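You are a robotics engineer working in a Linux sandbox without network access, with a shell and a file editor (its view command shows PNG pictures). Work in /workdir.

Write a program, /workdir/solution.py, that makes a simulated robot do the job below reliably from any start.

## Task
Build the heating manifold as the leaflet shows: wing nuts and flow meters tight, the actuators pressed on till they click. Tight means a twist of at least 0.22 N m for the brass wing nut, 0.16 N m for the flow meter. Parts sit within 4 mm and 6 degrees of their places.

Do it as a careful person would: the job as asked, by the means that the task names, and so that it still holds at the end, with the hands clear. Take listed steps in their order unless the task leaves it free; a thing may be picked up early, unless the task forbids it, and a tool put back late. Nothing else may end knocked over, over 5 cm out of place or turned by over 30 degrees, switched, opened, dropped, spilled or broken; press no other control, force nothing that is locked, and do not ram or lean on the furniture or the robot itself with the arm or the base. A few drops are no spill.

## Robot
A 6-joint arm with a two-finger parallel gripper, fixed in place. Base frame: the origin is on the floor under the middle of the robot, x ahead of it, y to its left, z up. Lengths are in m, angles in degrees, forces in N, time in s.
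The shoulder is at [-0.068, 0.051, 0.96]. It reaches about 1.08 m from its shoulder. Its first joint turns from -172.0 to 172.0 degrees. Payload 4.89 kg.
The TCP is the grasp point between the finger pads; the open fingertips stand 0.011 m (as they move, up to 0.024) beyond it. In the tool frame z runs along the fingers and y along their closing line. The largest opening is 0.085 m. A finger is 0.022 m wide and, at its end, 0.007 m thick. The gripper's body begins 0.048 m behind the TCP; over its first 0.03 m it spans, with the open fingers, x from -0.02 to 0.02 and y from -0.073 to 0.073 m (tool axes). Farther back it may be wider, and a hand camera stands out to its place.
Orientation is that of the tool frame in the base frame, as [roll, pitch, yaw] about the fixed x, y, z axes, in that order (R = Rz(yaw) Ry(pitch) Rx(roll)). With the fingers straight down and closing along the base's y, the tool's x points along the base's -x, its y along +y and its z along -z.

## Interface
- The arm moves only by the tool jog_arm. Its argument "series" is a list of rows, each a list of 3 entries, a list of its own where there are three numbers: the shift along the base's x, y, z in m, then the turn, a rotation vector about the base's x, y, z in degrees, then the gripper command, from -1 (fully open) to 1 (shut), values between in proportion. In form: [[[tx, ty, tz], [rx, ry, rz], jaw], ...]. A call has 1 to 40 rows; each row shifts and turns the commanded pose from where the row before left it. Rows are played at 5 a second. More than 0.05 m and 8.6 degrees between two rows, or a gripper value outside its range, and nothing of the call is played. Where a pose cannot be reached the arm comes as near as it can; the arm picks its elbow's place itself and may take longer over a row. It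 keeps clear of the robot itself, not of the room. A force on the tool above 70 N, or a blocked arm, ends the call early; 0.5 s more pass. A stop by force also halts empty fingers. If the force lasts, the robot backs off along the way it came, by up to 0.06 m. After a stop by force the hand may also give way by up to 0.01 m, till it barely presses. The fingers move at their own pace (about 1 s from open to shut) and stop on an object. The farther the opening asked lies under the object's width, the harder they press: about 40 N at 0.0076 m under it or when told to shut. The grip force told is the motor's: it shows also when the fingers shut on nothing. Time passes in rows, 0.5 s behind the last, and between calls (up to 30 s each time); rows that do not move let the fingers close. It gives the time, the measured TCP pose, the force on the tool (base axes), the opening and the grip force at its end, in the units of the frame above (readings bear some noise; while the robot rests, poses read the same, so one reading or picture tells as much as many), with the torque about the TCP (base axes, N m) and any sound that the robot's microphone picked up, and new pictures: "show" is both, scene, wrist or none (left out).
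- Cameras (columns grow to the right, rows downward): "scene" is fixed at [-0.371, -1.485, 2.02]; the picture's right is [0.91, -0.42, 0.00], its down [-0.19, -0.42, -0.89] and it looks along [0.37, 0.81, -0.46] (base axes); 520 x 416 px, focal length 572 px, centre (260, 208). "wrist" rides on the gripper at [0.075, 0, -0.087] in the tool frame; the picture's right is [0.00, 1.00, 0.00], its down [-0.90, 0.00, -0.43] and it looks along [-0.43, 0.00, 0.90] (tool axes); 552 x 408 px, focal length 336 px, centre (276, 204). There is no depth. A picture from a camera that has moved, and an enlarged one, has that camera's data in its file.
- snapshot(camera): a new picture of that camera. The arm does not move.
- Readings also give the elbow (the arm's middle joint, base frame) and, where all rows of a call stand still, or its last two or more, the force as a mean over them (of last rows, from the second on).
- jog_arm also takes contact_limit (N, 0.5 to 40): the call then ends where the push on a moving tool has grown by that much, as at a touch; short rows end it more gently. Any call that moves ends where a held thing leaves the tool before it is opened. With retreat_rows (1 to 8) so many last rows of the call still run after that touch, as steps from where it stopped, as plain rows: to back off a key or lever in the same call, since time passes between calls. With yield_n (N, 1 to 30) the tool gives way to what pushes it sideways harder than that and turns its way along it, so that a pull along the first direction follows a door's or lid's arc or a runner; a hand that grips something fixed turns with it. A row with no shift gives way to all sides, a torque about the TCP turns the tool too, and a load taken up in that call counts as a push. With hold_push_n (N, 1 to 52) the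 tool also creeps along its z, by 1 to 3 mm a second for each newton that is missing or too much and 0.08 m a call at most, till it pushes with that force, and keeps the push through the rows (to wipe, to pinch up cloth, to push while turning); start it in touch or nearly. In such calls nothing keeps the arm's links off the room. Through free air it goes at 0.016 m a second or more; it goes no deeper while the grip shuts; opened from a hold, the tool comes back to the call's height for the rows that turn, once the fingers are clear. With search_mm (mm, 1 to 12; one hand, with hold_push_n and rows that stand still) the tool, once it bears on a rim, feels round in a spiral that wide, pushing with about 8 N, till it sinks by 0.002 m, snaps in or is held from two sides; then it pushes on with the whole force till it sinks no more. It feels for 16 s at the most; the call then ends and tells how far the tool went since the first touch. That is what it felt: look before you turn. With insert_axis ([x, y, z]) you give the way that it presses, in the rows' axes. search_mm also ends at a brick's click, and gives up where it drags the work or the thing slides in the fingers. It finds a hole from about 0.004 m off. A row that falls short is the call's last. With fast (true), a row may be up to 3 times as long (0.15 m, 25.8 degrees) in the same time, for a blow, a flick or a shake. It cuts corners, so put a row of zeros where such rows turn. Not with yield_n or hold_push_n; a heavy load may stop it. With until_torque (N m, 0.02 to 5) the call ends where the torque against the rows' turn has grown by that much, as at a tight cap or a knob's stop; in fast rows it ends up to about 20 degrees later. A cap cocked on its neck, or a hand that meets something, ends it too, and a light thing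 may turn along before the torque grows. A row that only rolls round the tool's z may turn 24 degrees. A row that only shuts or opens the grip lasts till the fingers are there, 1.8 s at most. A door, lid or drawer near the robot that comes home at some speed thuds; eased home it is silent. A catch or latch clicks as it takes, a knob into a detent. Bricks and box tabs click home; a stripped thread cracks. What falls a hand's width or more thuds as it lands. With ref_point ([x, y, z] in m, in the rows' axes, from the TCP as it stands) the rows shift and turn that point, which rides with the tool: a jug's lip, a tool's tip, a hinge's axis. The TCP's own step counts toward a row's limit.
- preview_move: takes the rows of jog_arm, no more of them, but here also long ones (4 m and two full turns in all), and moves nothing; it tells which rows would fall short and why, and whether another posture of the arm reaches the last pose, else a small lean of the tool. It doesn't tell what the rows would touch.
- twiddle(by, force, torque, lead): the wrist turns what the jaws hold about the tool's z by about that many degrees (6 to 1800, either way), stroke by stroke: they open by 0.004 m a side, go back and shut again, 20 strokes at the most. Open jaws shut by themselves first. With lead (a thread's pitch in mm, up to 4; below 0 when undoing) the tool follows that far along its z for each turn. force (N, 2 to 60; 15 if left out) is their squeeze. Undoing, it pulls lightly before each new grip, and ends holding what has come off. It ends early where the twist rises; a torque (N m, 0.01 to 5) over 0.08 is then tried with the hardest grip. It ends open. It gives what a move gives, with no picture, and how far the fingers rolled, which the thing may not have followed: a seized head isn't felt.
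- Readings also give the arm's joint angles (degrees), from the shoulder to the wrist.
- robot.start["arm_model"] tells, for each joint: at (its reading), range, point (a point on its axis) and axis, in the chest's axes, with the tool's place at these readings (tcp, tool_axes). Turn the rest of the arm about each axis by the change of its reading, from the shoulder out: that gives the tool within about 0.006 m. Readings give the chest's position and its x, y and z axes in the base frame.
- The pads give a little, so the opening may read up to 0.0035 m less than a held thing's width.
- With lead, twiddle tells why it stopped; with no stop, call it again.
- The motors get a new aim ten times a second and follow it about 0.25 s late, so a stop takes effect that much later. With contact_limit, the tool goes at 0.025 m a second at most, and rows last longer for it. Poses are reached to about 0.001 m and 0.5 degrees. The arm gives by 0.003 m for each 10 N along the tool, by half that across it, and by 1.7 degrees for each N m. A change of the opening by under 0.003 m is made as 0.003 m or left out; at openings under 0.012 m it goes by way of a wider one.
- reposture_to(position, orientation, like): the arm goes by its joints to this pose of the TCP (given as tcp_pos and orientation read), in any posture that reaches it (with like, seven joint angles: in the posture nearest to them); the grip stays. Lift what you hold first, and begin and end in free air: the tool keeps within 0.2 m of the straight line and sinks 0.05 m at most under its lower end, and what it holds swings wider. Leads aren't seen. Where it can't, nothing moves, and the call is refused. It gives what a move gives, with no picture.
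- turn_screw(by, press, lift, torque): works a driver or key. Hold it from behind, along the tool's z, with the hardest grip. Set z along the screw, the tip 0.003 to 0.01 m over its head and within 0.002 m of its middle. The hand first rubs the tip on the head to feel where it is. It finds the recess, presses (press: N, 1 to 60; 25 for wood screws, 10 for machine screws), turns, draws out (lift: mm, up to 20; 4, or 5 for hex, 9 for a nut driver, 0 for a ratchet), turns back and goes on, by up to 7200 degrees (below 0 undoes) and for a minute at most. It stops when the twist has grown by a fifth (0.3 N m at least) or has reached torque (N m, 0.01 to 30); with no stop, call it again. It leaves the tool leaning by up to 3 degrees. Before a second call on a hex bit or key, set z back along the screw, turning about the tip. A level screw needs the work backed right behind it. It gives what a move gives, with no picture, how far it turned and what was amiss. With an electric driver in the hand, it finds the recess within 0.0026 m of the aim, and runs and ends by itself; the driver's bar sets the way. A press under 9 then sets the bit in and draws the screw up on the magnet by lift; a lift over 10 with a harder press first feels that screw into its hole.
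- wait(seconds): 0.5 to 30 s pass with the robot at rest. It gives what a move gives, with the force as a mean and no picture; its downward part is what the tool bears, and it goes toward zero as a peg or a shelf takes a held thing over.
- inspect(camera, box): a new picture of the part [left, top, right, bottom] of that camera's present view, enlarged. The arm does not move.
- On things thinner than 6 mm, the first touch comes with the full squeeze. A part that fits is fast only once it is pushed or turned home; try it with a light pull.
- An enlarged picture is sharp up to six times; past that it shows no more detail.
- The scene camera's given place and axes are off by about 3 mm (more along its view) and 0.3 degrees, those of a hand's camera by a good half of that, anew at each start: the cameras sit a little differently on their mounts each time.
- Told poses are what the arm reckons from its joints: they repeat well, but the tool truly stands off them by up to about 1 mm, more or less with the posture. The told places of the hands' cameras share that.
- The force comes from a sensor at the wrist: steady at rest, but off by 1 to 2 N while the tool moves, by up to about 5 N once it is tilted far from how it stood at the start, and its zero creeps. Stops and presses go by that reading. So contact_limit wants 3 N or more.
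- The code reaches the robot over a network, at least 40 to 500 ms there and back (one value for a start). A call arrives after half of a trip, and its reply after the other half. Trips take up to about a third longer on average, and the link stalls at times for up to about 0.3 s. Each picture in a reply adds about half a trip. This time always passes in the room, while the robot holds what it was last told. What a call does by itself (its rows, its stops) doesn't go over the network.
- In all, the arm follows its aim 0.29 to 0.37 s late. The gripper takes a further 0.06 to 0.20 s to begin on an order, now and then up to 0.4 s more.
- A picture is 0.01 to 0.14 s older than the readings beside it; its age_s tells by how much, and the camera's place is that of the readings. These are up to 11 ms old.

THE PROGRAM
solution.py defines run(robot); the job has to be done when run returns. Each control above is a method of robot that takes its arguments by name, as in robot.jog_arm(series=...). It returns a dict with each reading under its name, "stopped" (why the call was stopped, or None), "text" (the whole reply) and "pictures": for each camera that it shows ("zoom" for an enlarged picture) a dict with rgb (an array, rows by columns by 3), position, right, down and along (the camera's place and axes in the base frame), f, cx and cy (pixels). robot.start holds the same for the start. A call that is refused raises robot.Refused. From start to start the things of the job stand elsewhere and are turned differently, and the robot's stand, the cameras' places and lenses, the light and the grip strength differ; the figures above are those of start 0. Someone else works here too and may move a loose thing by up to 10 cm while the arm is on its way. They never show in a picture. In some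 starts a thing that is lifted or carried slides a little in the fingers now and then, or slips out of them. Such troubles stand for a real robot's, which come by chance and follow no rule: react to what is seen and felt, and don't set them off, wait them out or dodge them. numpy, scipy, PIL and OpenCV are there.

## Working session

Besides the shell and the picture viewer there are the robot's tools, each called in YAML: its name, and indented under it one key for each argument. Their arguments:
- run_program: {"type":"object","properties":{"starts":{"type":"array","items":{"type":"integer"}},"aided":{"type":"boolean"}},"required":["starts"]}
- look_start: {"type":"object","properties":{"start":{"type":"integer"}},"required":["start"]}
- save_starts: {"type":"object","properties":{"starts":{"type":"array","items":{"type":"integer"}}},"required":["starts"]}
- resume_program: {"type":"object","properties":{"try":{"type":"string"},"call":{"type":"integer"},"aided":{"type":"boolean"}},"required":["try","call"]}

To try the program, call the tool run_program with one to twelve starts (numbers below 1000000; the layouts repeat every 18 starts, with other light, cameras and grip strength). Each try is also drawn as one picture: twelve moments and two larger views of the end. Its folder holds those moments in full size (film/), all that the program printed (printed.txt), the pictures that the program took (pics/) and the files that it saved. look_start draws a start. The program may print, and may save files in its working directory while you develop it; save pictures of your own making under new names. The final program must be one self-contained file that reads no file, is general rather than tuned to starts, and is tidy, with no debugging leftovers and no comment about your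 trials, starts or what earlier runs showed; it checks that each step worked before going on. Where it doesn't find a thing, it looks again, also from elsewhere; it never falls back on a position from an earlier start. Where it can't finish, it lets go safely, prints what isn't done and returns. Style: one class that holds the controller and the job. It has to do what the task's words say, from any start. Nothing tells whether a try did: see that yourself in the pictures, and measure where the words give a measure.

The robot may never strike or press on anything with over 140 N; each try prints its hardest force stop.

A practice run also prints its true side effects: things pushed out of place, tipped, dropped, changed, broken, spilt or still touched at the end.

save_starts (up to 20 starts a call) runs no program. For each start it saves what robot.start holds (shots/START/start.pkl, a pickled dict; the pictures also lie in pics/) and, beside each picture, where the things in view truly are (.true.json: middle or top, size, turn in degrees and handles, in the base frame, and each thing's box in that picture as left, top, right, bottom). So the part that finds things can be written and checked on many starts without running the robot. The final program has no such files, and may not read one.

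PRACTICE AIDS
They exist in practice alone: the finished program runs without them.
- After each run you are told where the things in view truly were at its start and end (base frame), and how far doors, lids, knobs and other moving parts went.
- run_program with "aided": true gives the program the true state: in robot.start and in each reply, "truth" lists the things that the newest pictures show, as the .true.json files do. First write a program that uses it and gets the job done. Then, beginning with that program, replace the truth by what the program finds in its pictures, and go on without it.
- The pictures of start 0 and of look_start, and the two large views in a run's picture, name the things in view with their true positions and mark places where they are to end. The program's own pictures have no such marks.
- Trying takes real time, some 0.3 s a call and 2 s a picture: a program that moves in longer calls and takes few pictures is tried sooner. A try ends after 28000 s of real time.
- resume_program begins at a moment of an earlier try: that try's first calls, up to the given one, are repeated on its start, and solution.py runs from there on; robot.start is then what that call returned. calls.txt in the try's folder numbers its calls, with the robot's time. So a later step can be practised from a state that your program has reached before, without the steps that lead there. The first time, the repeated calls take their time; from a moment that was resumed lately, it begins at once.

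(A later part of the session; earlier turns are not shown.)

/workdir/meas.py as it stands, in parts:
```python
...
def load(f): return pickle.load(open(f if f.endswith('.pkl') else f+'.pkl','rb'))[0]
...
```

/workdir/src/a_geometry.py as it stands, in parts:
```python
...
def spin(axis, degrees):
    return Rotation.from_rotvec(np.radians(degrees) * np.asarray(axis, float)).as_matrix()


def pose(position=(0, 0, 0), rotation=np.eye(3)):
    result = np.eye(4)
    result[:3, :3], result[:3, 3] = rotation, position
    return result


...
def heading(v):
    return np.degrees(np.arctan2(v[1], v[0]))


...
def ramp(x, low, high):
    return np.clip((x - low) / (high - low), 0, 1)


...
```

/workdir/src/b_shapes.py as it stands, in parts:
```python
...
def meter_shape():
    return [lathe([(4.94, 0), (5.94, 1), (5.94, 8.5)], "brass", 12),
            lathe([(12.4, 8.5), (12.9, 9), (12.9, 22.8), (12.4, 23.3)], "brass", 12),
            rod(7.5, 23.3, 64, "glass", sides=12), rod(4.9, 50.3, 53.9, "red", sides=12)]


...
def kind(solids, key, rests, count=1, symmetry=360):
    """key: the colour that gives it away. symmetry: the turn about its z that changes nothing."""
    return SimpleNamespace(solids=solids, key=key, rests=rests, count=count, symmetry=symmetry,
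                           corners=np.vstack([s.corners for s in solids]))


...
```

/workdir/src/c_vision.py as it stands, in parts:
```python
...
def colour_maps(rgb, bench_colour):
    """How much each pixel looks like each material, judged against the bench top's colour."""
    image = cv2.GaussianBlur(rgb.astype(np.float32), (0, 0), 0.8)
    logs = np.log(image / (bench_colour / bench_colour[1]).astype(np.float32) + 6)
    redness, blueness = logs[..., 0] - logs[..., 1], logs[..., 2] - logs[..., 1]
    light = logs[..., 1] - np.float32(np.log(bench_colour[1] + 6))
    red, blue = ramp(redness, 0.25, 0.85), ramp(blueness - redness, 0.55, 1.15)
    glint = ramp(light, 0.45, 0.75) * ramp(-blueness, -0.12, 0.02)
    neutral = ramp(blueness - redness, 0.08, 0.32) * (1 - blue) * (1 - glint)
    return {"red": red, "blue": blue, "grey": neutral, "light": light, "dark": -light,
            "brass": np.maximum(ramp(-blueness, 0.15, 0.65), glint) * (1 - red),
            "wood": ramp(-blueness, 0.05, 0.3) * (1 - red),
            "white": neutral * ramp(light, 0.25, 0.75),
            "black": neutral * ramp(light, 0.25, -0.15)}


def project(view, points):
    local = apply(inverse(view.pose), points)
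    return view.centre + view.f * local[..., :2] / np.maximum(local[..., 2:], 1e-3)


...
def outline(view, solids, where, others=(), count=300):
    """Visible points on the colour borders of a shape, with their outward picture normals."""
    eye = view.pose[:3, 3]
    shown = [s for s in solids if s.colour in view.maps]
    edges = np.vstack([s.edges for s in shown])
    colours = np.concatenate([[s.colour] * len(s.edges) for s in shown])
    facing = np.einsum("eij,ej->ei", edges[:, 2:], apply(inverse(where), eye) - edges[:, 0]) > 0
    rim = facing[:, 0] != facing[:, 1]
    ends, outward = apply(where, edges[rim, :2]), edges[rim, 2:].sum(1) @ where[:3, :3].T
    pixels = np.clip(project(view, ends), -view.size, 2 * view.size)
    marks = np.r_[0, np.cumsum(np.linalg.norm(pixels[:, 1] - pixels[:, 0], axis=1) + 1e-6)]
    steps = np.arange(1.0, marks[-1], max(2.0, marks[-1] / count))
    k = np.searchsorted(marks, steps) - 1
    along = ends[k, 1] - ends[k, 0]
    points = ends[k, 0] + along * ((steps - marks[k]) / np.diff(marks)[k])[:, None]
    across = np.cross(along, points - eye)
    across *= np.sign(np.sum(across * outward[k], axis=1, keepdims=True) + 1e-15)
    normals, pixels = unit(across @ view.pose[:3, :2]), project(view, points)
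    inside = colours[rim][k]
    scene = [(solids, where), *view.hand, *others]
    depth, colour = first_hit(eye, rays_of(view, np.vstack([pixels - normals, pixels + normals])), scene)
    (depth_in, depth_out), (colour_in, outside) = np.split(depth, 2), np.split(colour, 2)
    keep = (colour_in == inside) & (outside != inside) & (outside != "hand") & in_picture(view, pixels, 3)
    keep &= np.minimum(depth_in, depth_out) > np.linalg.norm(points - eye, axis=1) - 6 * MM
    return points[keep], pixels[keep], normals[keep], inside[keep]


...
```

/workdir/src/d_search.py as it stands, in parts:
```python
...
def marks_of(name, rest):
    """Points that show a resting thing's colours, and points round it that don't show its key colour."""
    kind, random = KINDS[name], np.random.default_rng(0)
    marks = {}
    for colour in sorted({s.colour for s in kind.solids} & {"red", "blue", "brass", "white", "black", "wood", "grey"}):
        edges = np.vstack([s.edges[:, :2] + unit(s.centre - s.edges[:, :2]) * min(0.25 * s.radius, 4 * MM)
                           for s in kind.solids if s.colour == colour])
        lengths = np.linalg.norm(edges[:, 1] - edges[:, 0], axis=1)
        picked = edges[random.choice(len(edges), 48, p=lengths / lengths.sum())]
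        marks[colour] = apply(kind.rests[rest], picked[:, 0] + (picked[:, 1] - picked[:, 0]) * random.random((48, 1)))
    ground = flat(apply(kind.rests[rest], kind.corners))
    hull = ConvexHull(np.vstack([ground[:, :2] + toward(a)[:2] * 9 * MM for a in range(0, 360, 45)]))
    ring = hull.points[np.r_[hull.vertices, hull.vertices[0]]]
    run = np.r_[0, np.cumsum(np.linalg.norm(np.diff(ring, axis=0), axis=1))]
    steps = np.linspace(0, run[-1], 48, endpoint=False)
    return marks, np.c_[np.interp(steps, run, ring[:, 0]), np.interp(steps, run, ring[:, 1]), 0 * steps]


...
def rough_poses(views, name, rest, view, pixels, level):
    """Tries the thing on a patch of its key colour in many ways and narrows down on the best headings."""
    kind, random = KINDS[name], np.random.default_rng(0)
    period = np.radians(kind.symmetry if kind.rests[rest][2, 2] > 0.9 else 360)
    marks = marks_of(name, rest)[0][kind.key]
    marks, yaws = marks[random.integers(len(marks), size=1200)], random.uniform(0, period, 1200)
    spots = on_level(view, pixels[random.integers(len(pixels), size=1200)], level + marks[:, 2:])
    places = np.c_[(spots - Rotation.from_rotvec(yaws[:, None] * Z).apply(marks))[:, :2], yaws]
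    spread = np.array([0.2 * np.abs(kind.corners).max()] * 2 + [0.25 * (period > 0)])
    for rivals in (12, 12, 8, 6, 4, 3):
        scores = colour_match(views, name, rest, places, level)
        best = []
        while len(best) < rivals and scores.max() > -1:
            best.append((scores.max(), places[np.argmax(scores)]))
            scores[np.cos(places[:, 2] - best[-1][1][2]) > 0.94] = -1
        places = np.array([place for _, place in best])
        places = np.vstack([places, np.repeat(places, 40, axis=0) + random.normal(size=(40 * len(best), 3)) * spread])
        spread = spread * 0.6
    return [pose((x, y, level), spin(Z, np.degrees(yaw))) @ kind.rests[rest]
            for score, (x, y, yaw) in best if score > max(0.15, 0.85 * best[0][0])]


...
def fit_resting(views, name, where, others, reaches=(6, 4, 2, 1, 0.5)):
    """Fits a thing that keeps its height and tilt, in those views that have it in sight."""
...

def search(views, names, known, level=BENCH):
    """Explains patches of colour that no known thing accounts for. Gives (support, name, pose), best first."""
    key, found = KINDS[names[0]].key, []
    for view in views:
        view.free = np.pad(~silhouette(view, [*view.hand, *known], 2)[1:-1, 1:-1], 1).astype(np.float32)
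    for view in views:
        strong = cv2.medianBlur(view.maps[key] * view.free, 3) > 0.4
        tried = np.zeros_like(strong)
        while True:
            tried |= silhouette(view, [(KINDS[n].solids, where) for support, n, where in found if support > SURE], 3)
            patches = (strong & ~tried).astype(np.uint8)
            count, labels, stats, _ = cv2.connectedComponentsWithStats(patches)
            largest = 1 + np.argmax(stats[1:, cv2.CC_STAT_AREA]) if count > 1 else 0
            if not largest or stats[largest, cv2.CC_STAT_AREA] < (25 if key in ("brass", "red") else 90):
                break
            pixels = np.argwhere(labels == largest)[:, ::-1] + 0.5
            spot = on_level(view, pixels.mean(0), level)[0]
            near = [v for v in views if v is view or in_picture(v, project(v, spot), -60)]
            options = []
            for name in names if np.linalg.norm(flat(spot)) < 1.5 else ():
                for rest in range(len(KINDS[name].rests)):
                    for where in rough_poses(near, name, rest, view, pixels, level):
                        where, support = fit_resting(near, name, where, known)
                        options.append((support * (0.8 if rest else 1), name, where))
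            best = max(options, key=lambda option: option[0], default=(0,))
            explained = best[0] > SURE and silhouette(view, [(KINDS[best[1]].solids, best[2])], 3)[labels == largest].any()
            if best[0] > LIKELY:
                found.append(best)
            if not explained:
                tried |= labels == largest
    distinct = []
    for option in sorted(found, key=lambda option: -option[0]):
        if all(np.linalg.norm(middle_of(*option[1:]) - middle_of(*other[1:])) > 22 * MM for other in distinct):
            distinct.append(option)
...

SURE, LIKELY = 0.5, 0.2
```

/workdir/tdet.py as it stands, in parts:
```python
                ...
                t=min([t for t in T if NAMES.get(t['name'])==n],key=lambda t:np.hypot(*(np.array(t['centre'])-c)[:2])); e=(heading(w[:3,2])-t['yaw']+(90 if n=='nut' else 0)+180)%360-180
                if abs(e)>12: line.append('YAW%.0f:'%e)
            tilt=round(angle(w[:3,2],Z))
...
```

View /workdir/pics/a.png

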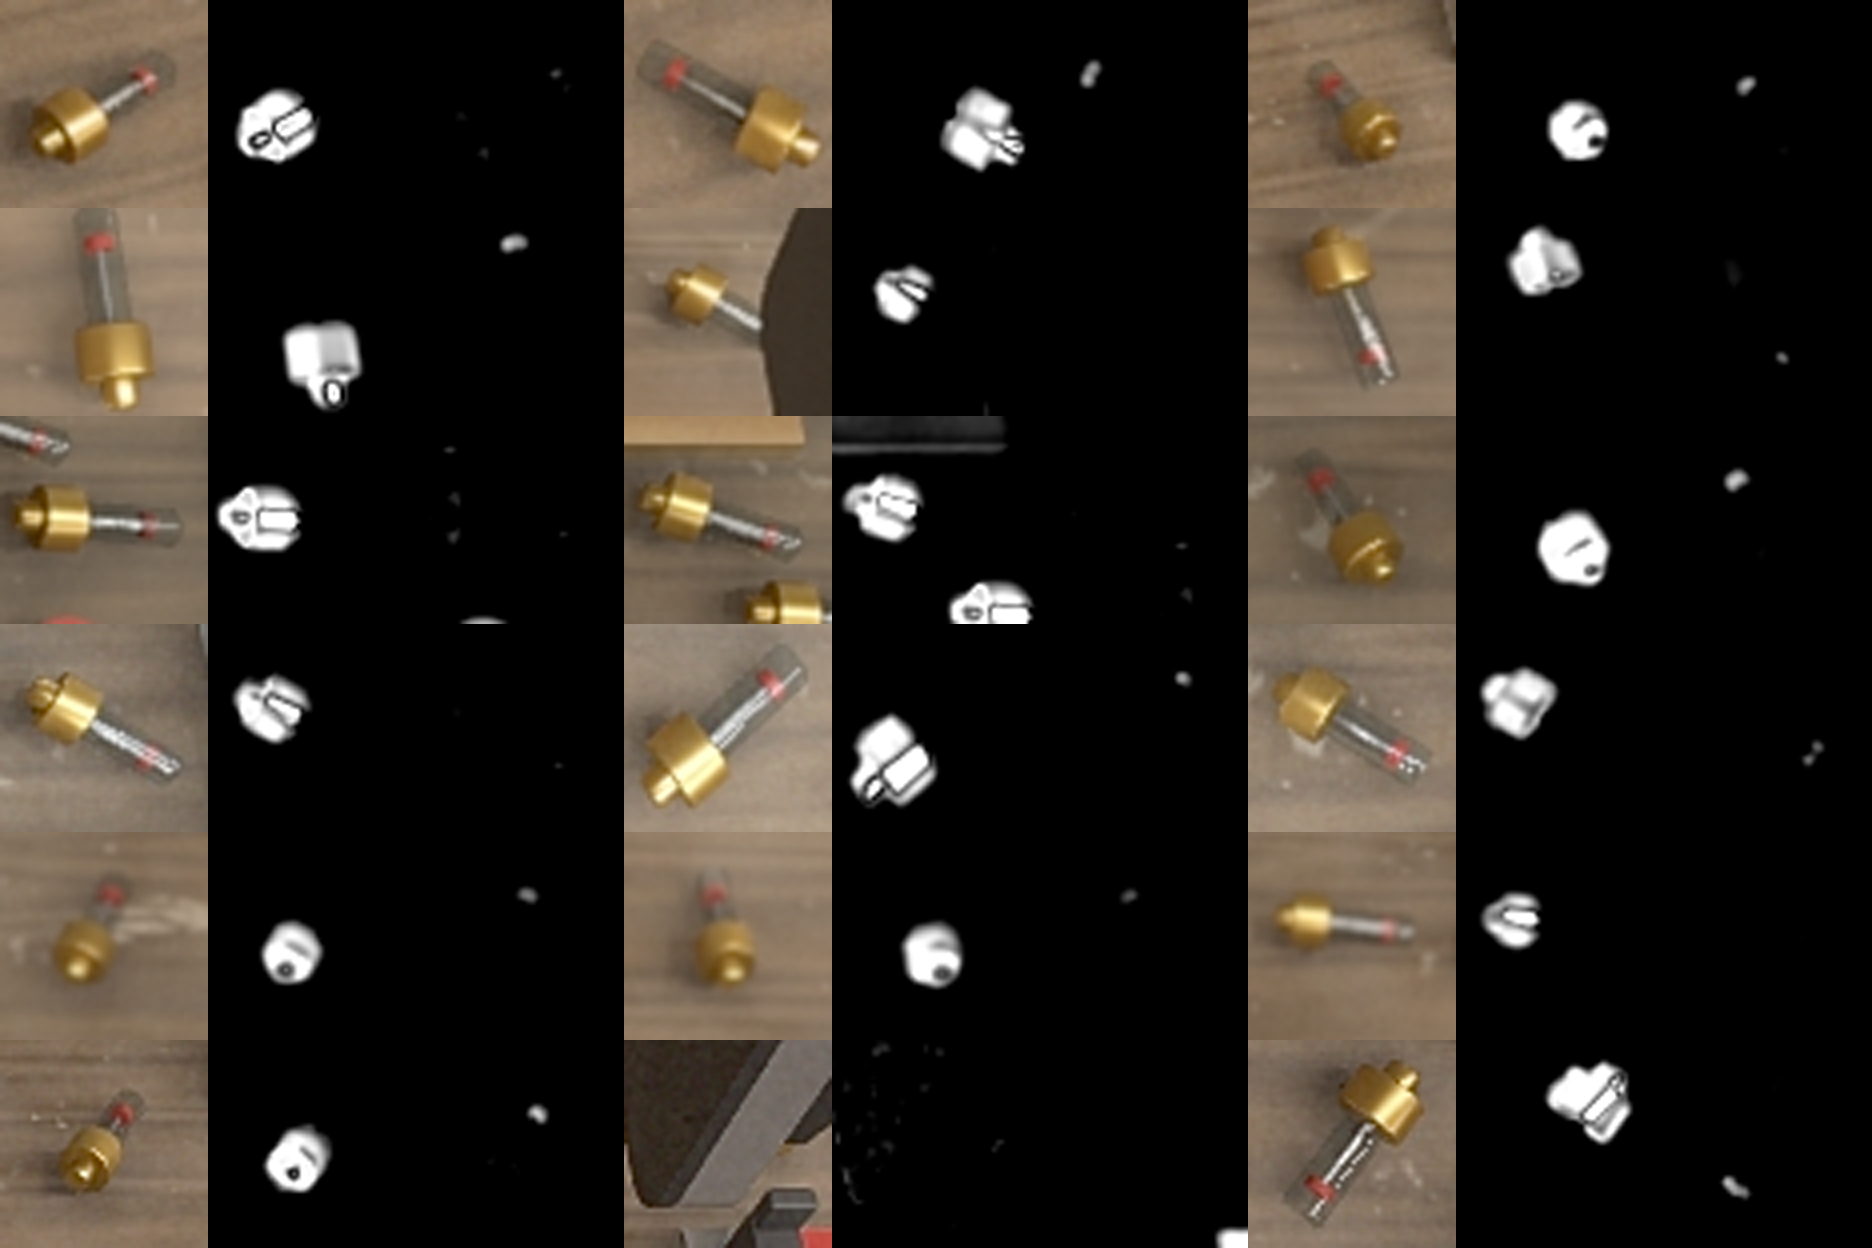

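View /workdir/pics/b.png

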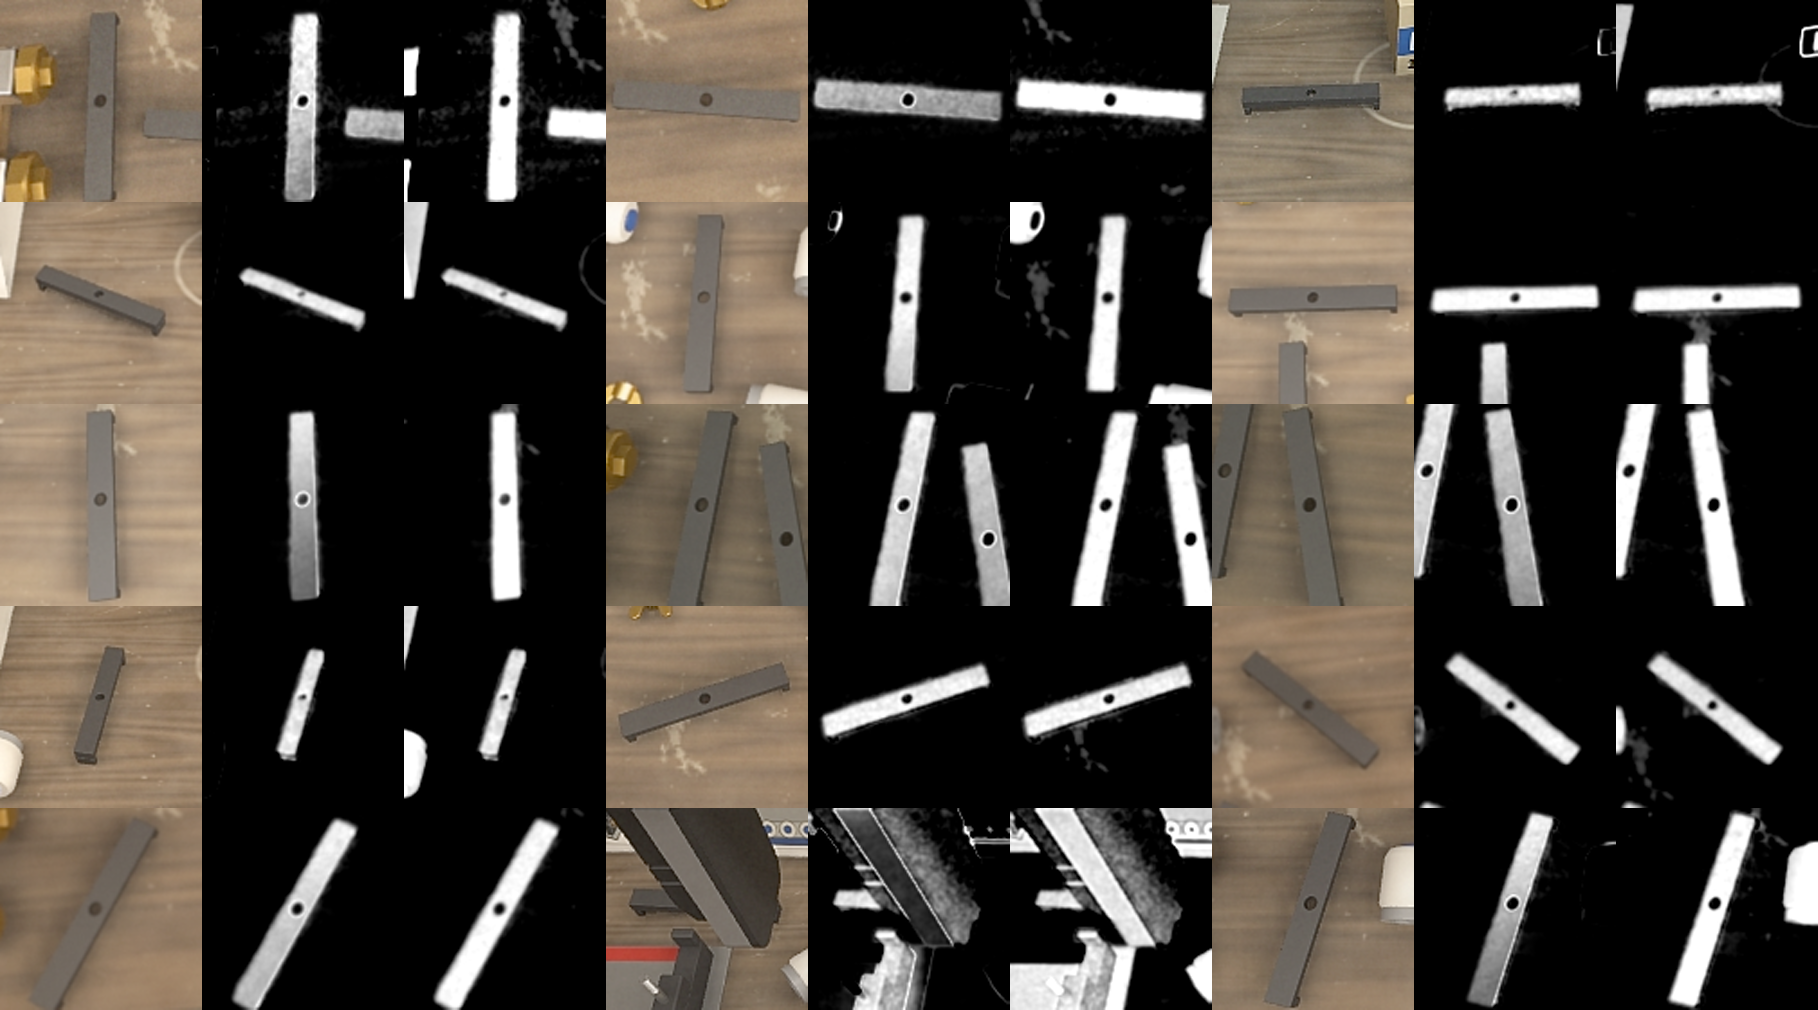

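```bash
cd /workdir; python3 - <<'E'
s=open('/workdir/src/c_vision.py').read()
a=s.index("    glint = ramp"); b=s.index("def project")
s=s[:a]+'''    glint = ramp(light, 0.35, 0.7) * ramp(-blueness, -0.12, 0.02)
    brass = np.minimum(ramp(-blueness, 0.15, 0.65) + glint, 1) * (1 - red)
    neutral = ramp(blueness - redness, 0.08, 0.32) * (1 - blue) * (1 - glint)
    shade = ramp(-light, 0.2, 0.55) * (1 - brass) * (1 - red) * (1 - blue)
    pink = ramp(redness + np.minimum(blueness, 0) + 0.25 * ramp(light, 0.1, 0.6), 0.08, 0.4)
    return {"red": red, "blue": blue, "pink": pink, "brass": brass, "grey": neutral, "light": light, "dark": -light,
            "wood": ramp(-blueness, 0.05, 0.3) * (1 - red),
            "white": neutral * ramp(light, 0.25, 0.75),
            "glass": np.maximum(ramp(blueness - redness, 0.0, 0.2), pink),
            "black": np.minimum(neutral * ramp(light, 0.55, 0.15) + shade, 1)}


'''+s[b:]
s=s.replace("shown = [s for s in solids if s.colour in view.maps]","shown = [s for s in solids if s.colour in view.maps and s.colour != \"glass\"]")
s=s.replace("""    keep &= np.minimum(depth_in""","""    keep &= (inside != "grey") | (outside != "white")
    keep &= np.minimum(depth_in""")
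open('/workdir/src/c_vision.py','w').write(s)
s=open('/workdir/src/b_shapes.py').read()
s=s.replace('rod(4.9, 50.3, 53.9, "red", sides=12)','rod(4.9, 50.3, 53.9, "pink", sides=12)')
open('/workdir/src/b_shapes.py','w').write(s)
s=open('/workdir/src/d_search.py').read()
s=s.replace('''& {"red", "blue", "brass", "white", "black", "wood", "grey"}):''','''& TELLING):''')
s=s.replace("SURE, LIKELY = 0.5, 0.2",'SURE, LIKELY = 0.5, 0.25\nTELLING = {"red", "blue", "pink", "glass", "brass", "white", "black", "wood", "grey"}')
s=s.replace("""    return [pose((x, y, level), spin(Z, np.degrees(yaw))) @ kind.rests[rest]
""","""    return [(score, pose((x, y, level), spin(Z, np.degrees(yaw))) @ kind.rests[rest])
""")
s=s.replace("for where in rough_poses","for match, where in rough_poses").replace("options.append((support * (0.8 if rest else 1), name, where))","options.append((np.sqrt(support * match) * (0.85 if rest else 1), name, where))")
open('/workdir/src/d_search.py','w').write(s)
E
export OMP_NUM_THREADS=1 OPENBLAS_NUM_THREADS=1; timeout 550 python3 tdet.py 0 1 2 3 4 5 6 7 8 > /tmp/a.txt & timeout 550 python3 tdet.py 9 10 11 12 13 14 15 16 17 > /tmp/b.txt; wait; cat /tmp/a.txt /tmp/b.txt | sed -e 's/fram.*leaf/leaf/' -e 's/| ring [^|]*//'
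```

```text
0 40s leaf 0.68/? (0.42/?) | cart 0.42/? (0.39/?) | hold 0.56/? (0.49/?) | actu 0.65/3 0.60/2 0.60/4 0.52/3 | clam 0.76/1 0.67/1 (0.51/?) | mete n0.72/1 m0.67/? YAW86: m0.63/1 m0.63/4 YAW-79: m0.61/2 n0.60/2 (n0.32/?)
1 42s leaf 0.66/? (0.39/?) | cart 0.57/? | hold 0.61/? (0.48/?) | actu 0.62/1 0.59/1 0.55/? 0.51/2 | clam 0.84/3 0.73/1 (0.44/?) | mete n0.80/2 m0.73/2 m0.71/2 m0.68/? m0.66/1 n0.60/1 (n0.30/?)
2 34s leaf 0.75/? (0.34/?) | cart 0.49/? | hold 0.60/? (0.37/?) | actu 0.62/3 0.61/? 0.57/? 0.55/3 | clam 0.71/2 0.67/1 (0.42/?^180) | mete n0.79/2 n0.76/2 m0.72/1 m0.63/2 m0.56/1 m0.56/? (n0.27/?)
3 40s leaf 0.69/? (0.45/?) | cart 0.43/? | hold 0.57/? (0.45/?) | actu 0.61/3 0.60/2 0.55/? 0.55/? | clam 0.78/1 0.60/1 (0.45/?) | mete YAW-77: m0.65/4 n0.64/2 m0.56/? m0.55/3 n0.54/1 m0.45/5 (n0.25/?)
4 39s leaf 0.69/? (0.40/?) | cart 0.41/? | hold 0.62/? (0.36/?) | actu 0.64/? 0.60/? 0.59/4 0.53/1 | clam 0.77/3 0.68/4 (0.40/?^90) | mete n0.79/4 m0.72/4 YAW-64: m0.71/3 m0.69/? n0.66/3 m0.61/4 (n0.31/?)
5 30s leaf 0.65/? (0.32/?) | cart 0.55/? | hold 0.59/? (0.37/?) | actu 0.65/3 0.62/? 0.60/? 0.48/3 | clam 0.74/1 0.71/1 (0.56/?) | mete m0.74/2 YAW-79: m0.73/1 m0.73/0 n0.71/2 m0.69/? n0.63/1 (n0.29/?)
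6 37s leaf 0.75/? (0.35/?) | cart 0.43/? | hold 0.55/? (0.38/?) | actu 0.59/3 YAW177: 0.53/7 0.53/5 0.51/3 | clam 0.71/2 0.65/3 (0.45/?) | mete m0.69/2 m0.67/3 n0.63/2 YAW78: m0.60/3 m0.58/4 n0.54/4 (n0.28/?)
7 42s leaf 0.72/? (0.38/?) | cart 0.50/? | hold 0.58/? (0.43/?) | actu 0.63/3 0.61/3 0.59/4 0.48/2 | clam 0.78/3 0.64/4 (0.43/?) | mete n0.81/3 m0.67/3 n0.67/2 m0.64/4 m0.62/2 YAW89: m0.61/2 (n0.28/?)
8 44s leaf 0.67/? (0.29/?) | cart 0.44/? | hold 0.61/? (0.44/?) | actu 0.62/2 0.58/1 0.58/? 0.56/1 | clam 0.69/3^180 0.68/4 (0.45/?) | mete n0.78/2 YAW-79: m0.76/3 m0.70/2 n0.66/3 m0.65/3 YAW82: m0.64/3 (n0.29/?)
9 38s leaf 0.68/? (0.29/?) | cart 0.35/? | hold 0.40/? (0.36/?) | actu 0.56/1 0.55/1 0.54/? 0.52/3 | clam 0.71/1 0.66/3 (0.51/?) | mete m0.70/1 YAW-83: m0.66/2 m0.60/? n0.57/1 m0.51/2 YAW17: n0.51/5 (n0.35/?)
10 42s leaf 0.73/? (0.38/?) | cart 0.51/? | hold 0.60/1 (0.37/?) | actu 0.61/1 0.60/2 0.59/2 0.54/1 | clam 0.68/1 0.66/2 (0.42/?) | mete n0.73/1 n0.69/2 m0.63/1 m0.59/1 m0.56/2 m0.52/3 (n0.33/?)
11 40s leaf 0.69/? (0.39/?) | cart 0.51/? | hold 0.63/? (0.43/?) | actu 0.61/? 0.59/2 0.57/? 0.57/1 | clam 0.75/1 0.73/1 (0.47/?) | mete n0.71/1 YAW63: m0.65/0 m0.62/? n0.62/0 YAW83: m0.57/1 m0.55/0
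12 35s leaf 0.71/? (0.33/?) | cart 0.43/? | hold 0.56/? (0.37/?) | actu 0.59/? 0.56/2 0.54/3 0.52/2 | clam 0.72/2 0.69/2 (0.49/?^180) | mete n0.78/3 m0.68/2 m0.67/2 m0.63/? m0.62/3 n0.62/2 (n0.27/?)
13 36s leaf 0.74/? (0.34/?) | cart 0.47/? | hold 0.61/2 (0.38/?) | actu 0.63/1 0.62/1 0.57/1 0.57/0 | clam 0.80/1 0.79/2 (0.44/?) | mete n0.72/1 m0.67/0 m0.64/2 m0.62/2 n0.62/2 m0.57/1 (n0.29/?)
14 36s leaf 0.70/? (0.43/?) | cart 0.34/? | hold 0.55/3 (0.38/?) | actu 0.62/0 0.56/1 0.54/3 0.54/2 | clam 0.79/1 0.78/2 (0.55/?) | mete m0.68/2 m0.62/1 n0.60/3 n0.56/1 YAW-82: m0.53/2 m0.47/1 (n0.26/?)
15 42s leaf 0.71/? (0.33/?) | cart 0.52/? | hold 0.62/3 (0.48/?) | actu 0.64/1 0.61/1 0.59/1 0.58/1 | clam 0.71/1 0.69/4 (0.46/?) | mete m0.76/2 m0.65/1 n0.62/1 m0.62/1 n0.62/0 m0.61/2 (n0.26/?)
16 46s leaf 0.38/? (0.35/?) | cart 0.50/? | hold 0.60/? (0.46/?) | actu 0.63/? 0.61/? 0.58/? 0.50/? (0.32/?) | clam 0.73/? 0.60/? (0.47/?) | mete n0.80/? m0.71/? m0.70/? m0.69/? m0.65/? n0.64/? (n0.34/?)
17 43s leaf 0.71/? (0.36/?) | cart 0.52/? | hold 0.64/? (0.36/?) | actu 0.64/2 0.60/? 0.59/0 0.58/1 | clam 0.79/1 0.69/2 (0.42/?) | mete m0.76/0 YAW-83: m0.71/0 n0.68/2 m0.67/1 n0.64/2 m0.62/1 (n0.26/?)
```

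View /workdir/pics/det16.png

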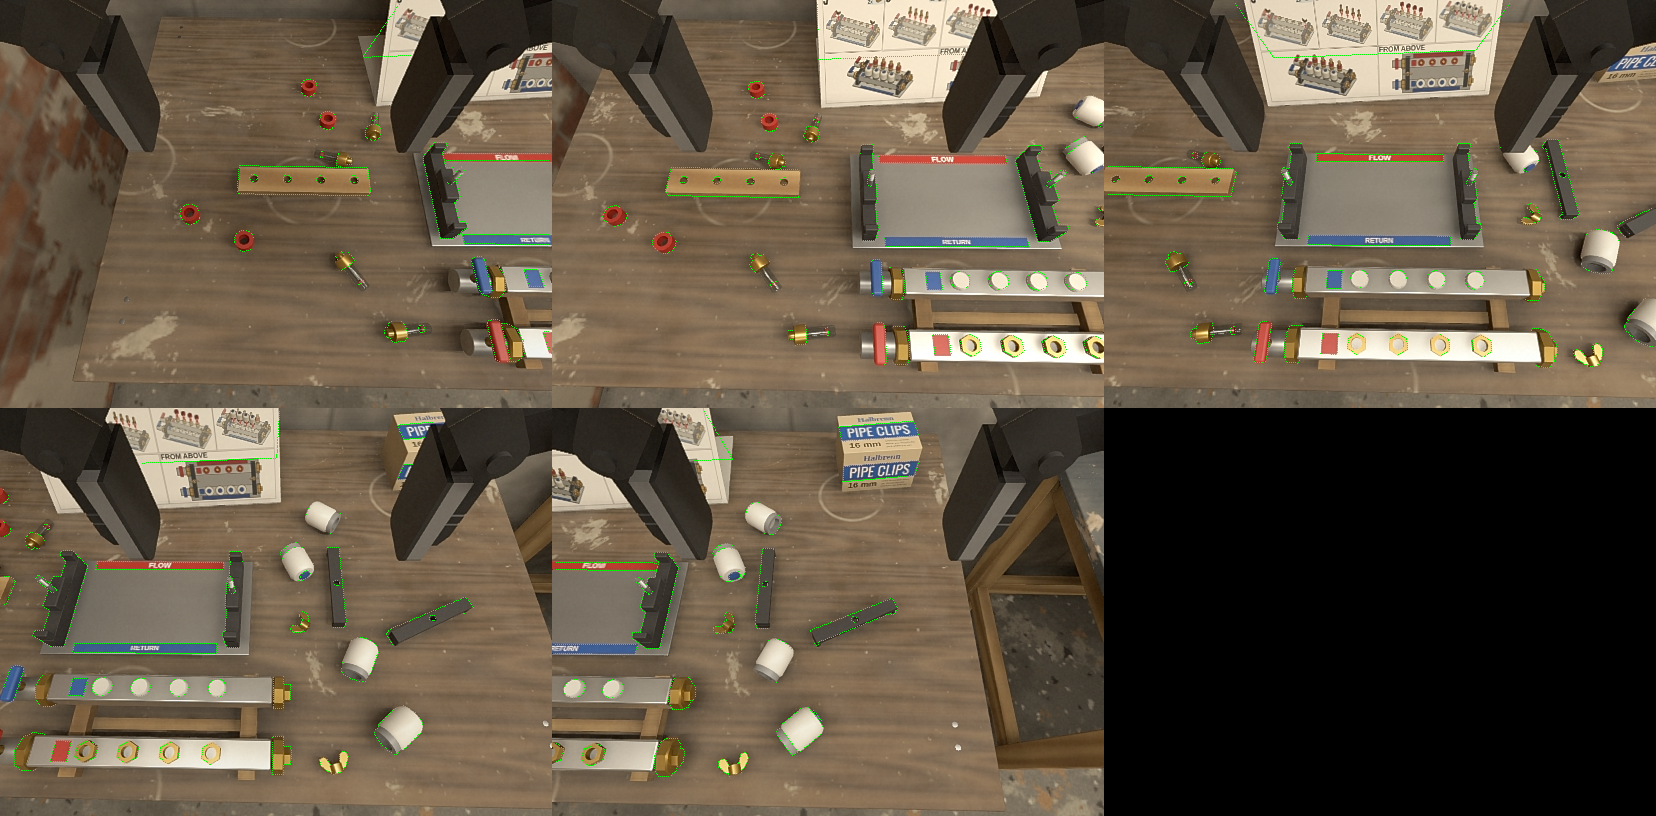

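View /workdir/pics/det8.png

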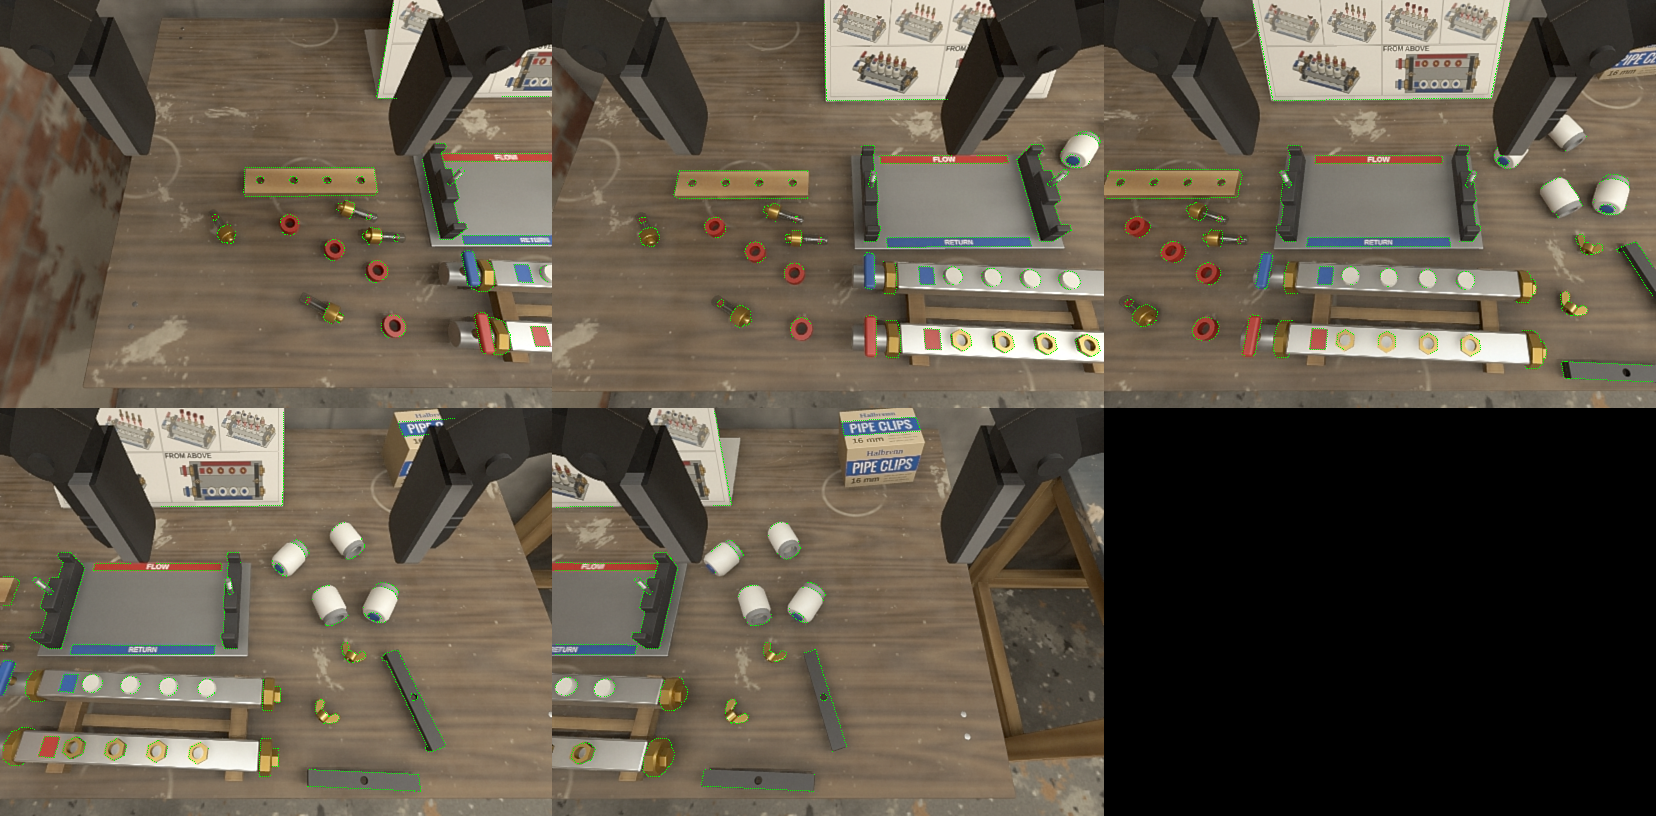

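```bash
cd /workdir; python3 - <<'E'
s=open('/workdir/src/d_search.py').read()
s=s.replace("""    spread = np.array([0.2 * np.abs(kind.corners).max()] * 2 + [0.25 * (period > 0)])
""","""    size = np.abs(kind.corners).max()
    spread = np.array([0.2 * size, 0.2 * size, 0.25 * (period > 0)])
""")
s=s.replace("""            scores[np.cos(places[:, 2] - best[-1][1][2]) > 0.94] = -1
""","""            apart = places - best[-1][1]
            scores[(np.cos(apart[:, 2]) > 0.94) & (np.hypot(*apart.T[:2]) < max(0.15 * size, 15 * MM))] = -1
""")
s=s.replace("for rivals in (12, 12, 8, 6, 4, 3):","for rivals in (16, 12, 8, 6, 4, 3):")
a=s.index("            options = []"); b=s.index("            explained =")
s=s[:a]+'''            best = identify(near, names, view, pixels, known, level) if np.hypot(*spot[:2]) < 1.5 else (0,)
'''+s[b:]
s=s.replace('''def search(views''','''def identify(views, names, view, pixels, known, level):
    """The (score, name, pose) that best explains a patch. Unusual ways of resting are tried last."""
    best = (0,)
    for rest in range(3):
        for name in (name for name in names if rest < len(KINDS[name].rests)):
            for match, where in rough_poses(views, name, rest, view, pixels, level):
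                where, support = fit_resting(views, name, where, known)
                score = np.sqrt(support * match) * (0.9 if rest else 1)
                best = max(best, (score, name, where), key=lambda option: option[0])
        if best[0] > 0.65 or best[0] < 0.1:
            break
    return best


def search(views''')
s=s.replace("for support, n, where in found if support > SURE","for score, n, where in found if score > SURE").replace("Gives (support, name, pose)","Gives (score, name, pose)")
open('/workdir/src/d_search.py','w').write(s)
s=open('/workdir/tdet.py').read()
s=s.replace("if abs(e)>12:","if abs(e)>12 and not (n=='meter' and 55<abs(e)<100):")
open('/workdir/tdet.py','w').write(s)
E
export OMP_NUM_THREADS=1 OPENBLAS_NUM_THREADS=1; timeout 550 python3 tdet.py 0 1 2 3 4 5 6 7 8 > /tmp/a.txt & timeout 550 python3 tdet.py 9 10 11 12 13 14 15 16 17 > /tmp/b.txt; wait; cat /tmp/a.txt /tmp/b.txt | sed -e 's/| ring [^|]*//' -e 's/| mete.*//'; python3 - <<'E'
from dev import *
for st in range(18):
    W=pickle.load(open(f'/tmp/world{st}.pkl','rb')); d=dict(W)
    print(st,[ (n,np.round(d[n][:2,3],3).tolist(),round(heading(d[n][:3,0]))) for n in('leaflet','carton')], len(W))
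E
```

```text
0 42s fram 0.59/3 (0.33/?) | retu 0.62/3 | flow 0.51/1 | leaf 0.42/? (0.39/?) | cart 0.43/? | hold 0.57/? (0.44/?) | actu 0.65/3 0.60/2 0.59/4 YAW-175: 0.52/3 (0.35/?) | clam 0.76/1 0.64/1 (0.44/?) 
1 43s fram 0.67/1 (0.27/?) | retu 0.73/1 (0.27/?) | flow 0.61/2 (0.25/?) | leaf 0.41/? (0.34/?) | cart 0.57/? | hold 0.61/? (0.39/?) | actu 0.63/1 0.58/1 0.55/? 0.51/2 (0.29/?) | clam 0.85/3 0.74/1 (0.47/?) 
2 35s fram 0.63/2 | retu 0.76/2 (0.26/?) | flow 0.61/2 | leaf 0.42/? (0.35/?) | cart 0.49/? | hold 0.61/? (0.37/?) | actu 0.62/3 0.60/? 0.57/? 0.55/3 (0.38/?) | clam 0.71/2 0.67/1 (0.45/?^180) 
3 41s fram 0.57/3 (0.26/?) | retu 0.64/4 | flow 0.59/3 | leaf 0.70/? (0.42/?) | cart 0.43/? | hold 0.57/? (0.35/?) | actu 0.60/3 0.60/3 0.56/? 0.55/? | clam 0.78/1 0.59/1 (0.45/?) 
4 47s fram 0.63/3 (0.25/?) | retu 0.73/3 (0.25/?) | flow 0.62/3 | leaf 0.39/? (0.33/?) | cart 0.41/? | hold 0.60/? (0.46/?) | actu 0.65/? 0.64/? 0.59/4 0.53/3 (0.44/?) | clam 0.77/3 0.68/4 (0.45/25) 
5 37s fram 0.61/0 (0.28/?) | retu 0.73/1 | flow 0.62/2 (0.26/?) | leaf 0.34/? (0.28/?) | cart 0.56/? | hold 0.59/? (0.46/?) | actu 0.65/3 0.61/? 0.60/? 0.42/2 (0.42/?) | clam 0.74/1 0.71/1 (0.46/?) 
6 42s fram 0.63/4 (0.32/?) | retu 0.61/3 (0.27/?) | flow 0.62/3 (0.26/?) | leaf 0.35/? (0.31/?) | cart 0.43/? | hold 0.54/? (0.37/?) | actu 0.59/3 YAW173: 0.55/7 YAW177: 0.54/7 0.50/6 (0.39/?) | clam 0.71/2 0.65/3 (0.48/?) 
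7 51s fram 0.66/3 (0.26/?) | retu 0.68/3 (0.26/?) | flow 0.60/3 | leaf 0.39/? (0.33/?) | cart 0.50/? | hold 0.59/? (0.37/?) | actu 0.63/3 0.59/4 0.47/2 MISSING | clam 0.78/3 0.63/4 (0.45/?) 
8 51s fram 0.65/2 (0.26/?) | retu 0.76/2 | flow 0.67/2 (0.30/?) | leaf 0.38/? (0.28/?) | cart 0.44/? | hold 0.62/? (0.44/?) | actu 0.62/2 0.58/? 0.58/2 0.56/1 (0.31/?) | clam 0.81/3 0.66/4 (0.51/?^180) 
9 37s fram 0.57/1 (0.32/?) | retu 0.64/0 | flow 0.56/1 | leaf 0.69/? (0.29/?) | cart 0.35/? | hold 0.48/? (0.37/?) | actu 0.56/2 0.54/? 0.54/1 0.52/3 | clam 0.71/1 0.66/3 (0.52/23) 
10 46s fram 0.63/1 (0.29/?) | retu 0.75/2 (0.28/?) | flow 0.64/1 | leaf 0.74/? (0.37/?) | cart 0.50/? | hold 0.60/1 (0.41/?) | actu 0.62/0 0.60/1 0.59/2 0.53/1 | clam 0.78/1 0.66/2 (0.44/?) 
11 47s fram 0.65/0 (0.32/?) | retu 0.76/2 | flow 0.68/1 (0.28/?) | leaf 0.39/? (0.35/?) | cart 0.51/? | hold 0.60/? (0.42/?) | actu 0.61/? 0.59/2 0.57/1 0.57/? | clam 0.75/1 0.73/1 (0.48/?) 
12 39s fram 0.57/2 (0.29/?) | retu 0.70/2 | flow 0.58/3 | leaf 0.72/? (0.36/?) | cart 0.44/? | hold 0.56/? (0.38/?) | actu 0.59/? 0.56/2 0.54/3 0.52/2 | clam 0.72/2 0.69/2 (0.51/?^180) 
13 40s fram 0.61/1 | retu 0.73/0 (0.27/?) | flow 0.60/1 | leaf 0.73/? (0.36/?) | cart 0.47/? | hold 0.61/2 (0.38/?) | actu 0.63/1 0.62/1 0.59/0 0.58/2 | clam 0.80/1 0.79/2 (0.47/?) 
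14 41s fram 0.56/1 (0.26/?) | retu 0.72/2 (0.26/?) | flow 0.58/2 | leaf 0.70/? (0.43/?) | cart 0.33/? | hold 0.55/3 (0.33/?) | actu 0.62/0 0.56/1 0.55/3 0.54/2 | clam 0.79/1 0.78/2 (0.55/?) 
15 48s fram 0.67/1 (0.39/?) | retu 0.74/1 (0.28/?) | flow 0.71/2 | leaf 0.70/? (0.41/?) | cart 0.52/? | hold 0.63/3 (0.46/?) | actu 0.65/1 0.61/1 0.59/1 0.58/1 | clam 0.71/1 0.68/3 (0.46/?) 
16 52s fram 0.66/? (0.26/?) | retu 0.79/? | flow 0.72/? | leaf 0.37/? (0.36/?) | cart 0.50/? | hold 0.60/? (0.39/?) | actu 0.63/? 0.62/? 0.58/? 0.50/? (0.33/?) | clam 0.59/? 0.52/?^180 (0.46/?) 
17 54s fram 0.66/1 (0.28/?) | retu 0.80/1 (0.29/?) | flow 0.68/1 | leaf 0.72/? (0.38/?) | cart 0.52/? | hold 0.63/? (0.48/?) | actu 0.64/2 0.60/? 0.59/0 0.59/1 | clam 0.79/1 0.69/2 (0.41/?^180) 
0 [('leaflet', [0.769, 0.824], 128), ('carton', [1.15, 0.529], 144)] 23
1 [('leaflet', [0.819, 0.705], 133), ('carton', [1.132, 0.344], -37)] 23
2 [('leaflet', [0.784, 0.845], 136), ('carton', [1.161, 0.533], 142)] 22
3 [('leaflet', [0.668, 0.714], -44), ('carton', [1.083, 0.526], 141)] 23
4 [('leaflet', [0.746, 0.64], -38), ('carton', [1.091, 0.376], -36)] 23
5 [('leaflet', [0.936, -0.405], 70), ('carton', [0.998, -0.743], 97)] 23
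6 [('leaflet', [0.836, 0.706], 145), ('carton', [1.163, 0.458], 140)] 23
7 [('leaflet', [0.708, 0.751], 135), ('carton', [1.125, 0.426], 142)] 22
8 [('leaflet', [0.821, 0.817], 136), ('carton', [1.192, 0.496], 141)] 23
9 [('leaflet', [0.56, 0.781], -49), ('carton', [1.12, 0.5], 142)] 23
10 [('leaflet', [0.719, 0.588], -49), ('carton', [1.12, 0.424], 142)] 23
11 [('leaflet', [0.655, 0.843], 138), ('carton', [1.051, 0.493], 141)] 23
12 [('leaflet', [0.755, 0.516], -42), ('carton', [1.228, 0.32], 143)] 23
13 [('leaflet', [0.595, 0.65], -51), ('carton', [1.086, 0.461], 142)] 23
14 [('leaflet', [0.695, 0.694], -45), ('carton', [1.194, 0.426], 141)] 23
15 [('leaflet', [0.676, 0.698], -47), ('carton', [1.087, 0.531], 142)] 23
16 [('leaflet', [0.675, 0.821], 139), ('carton', [0.99, 0.414], -37)] 23
17 [('leaflet', [0.573, 0.731], -46), ('carton', [1.05, 0.496], 142)] 23
```

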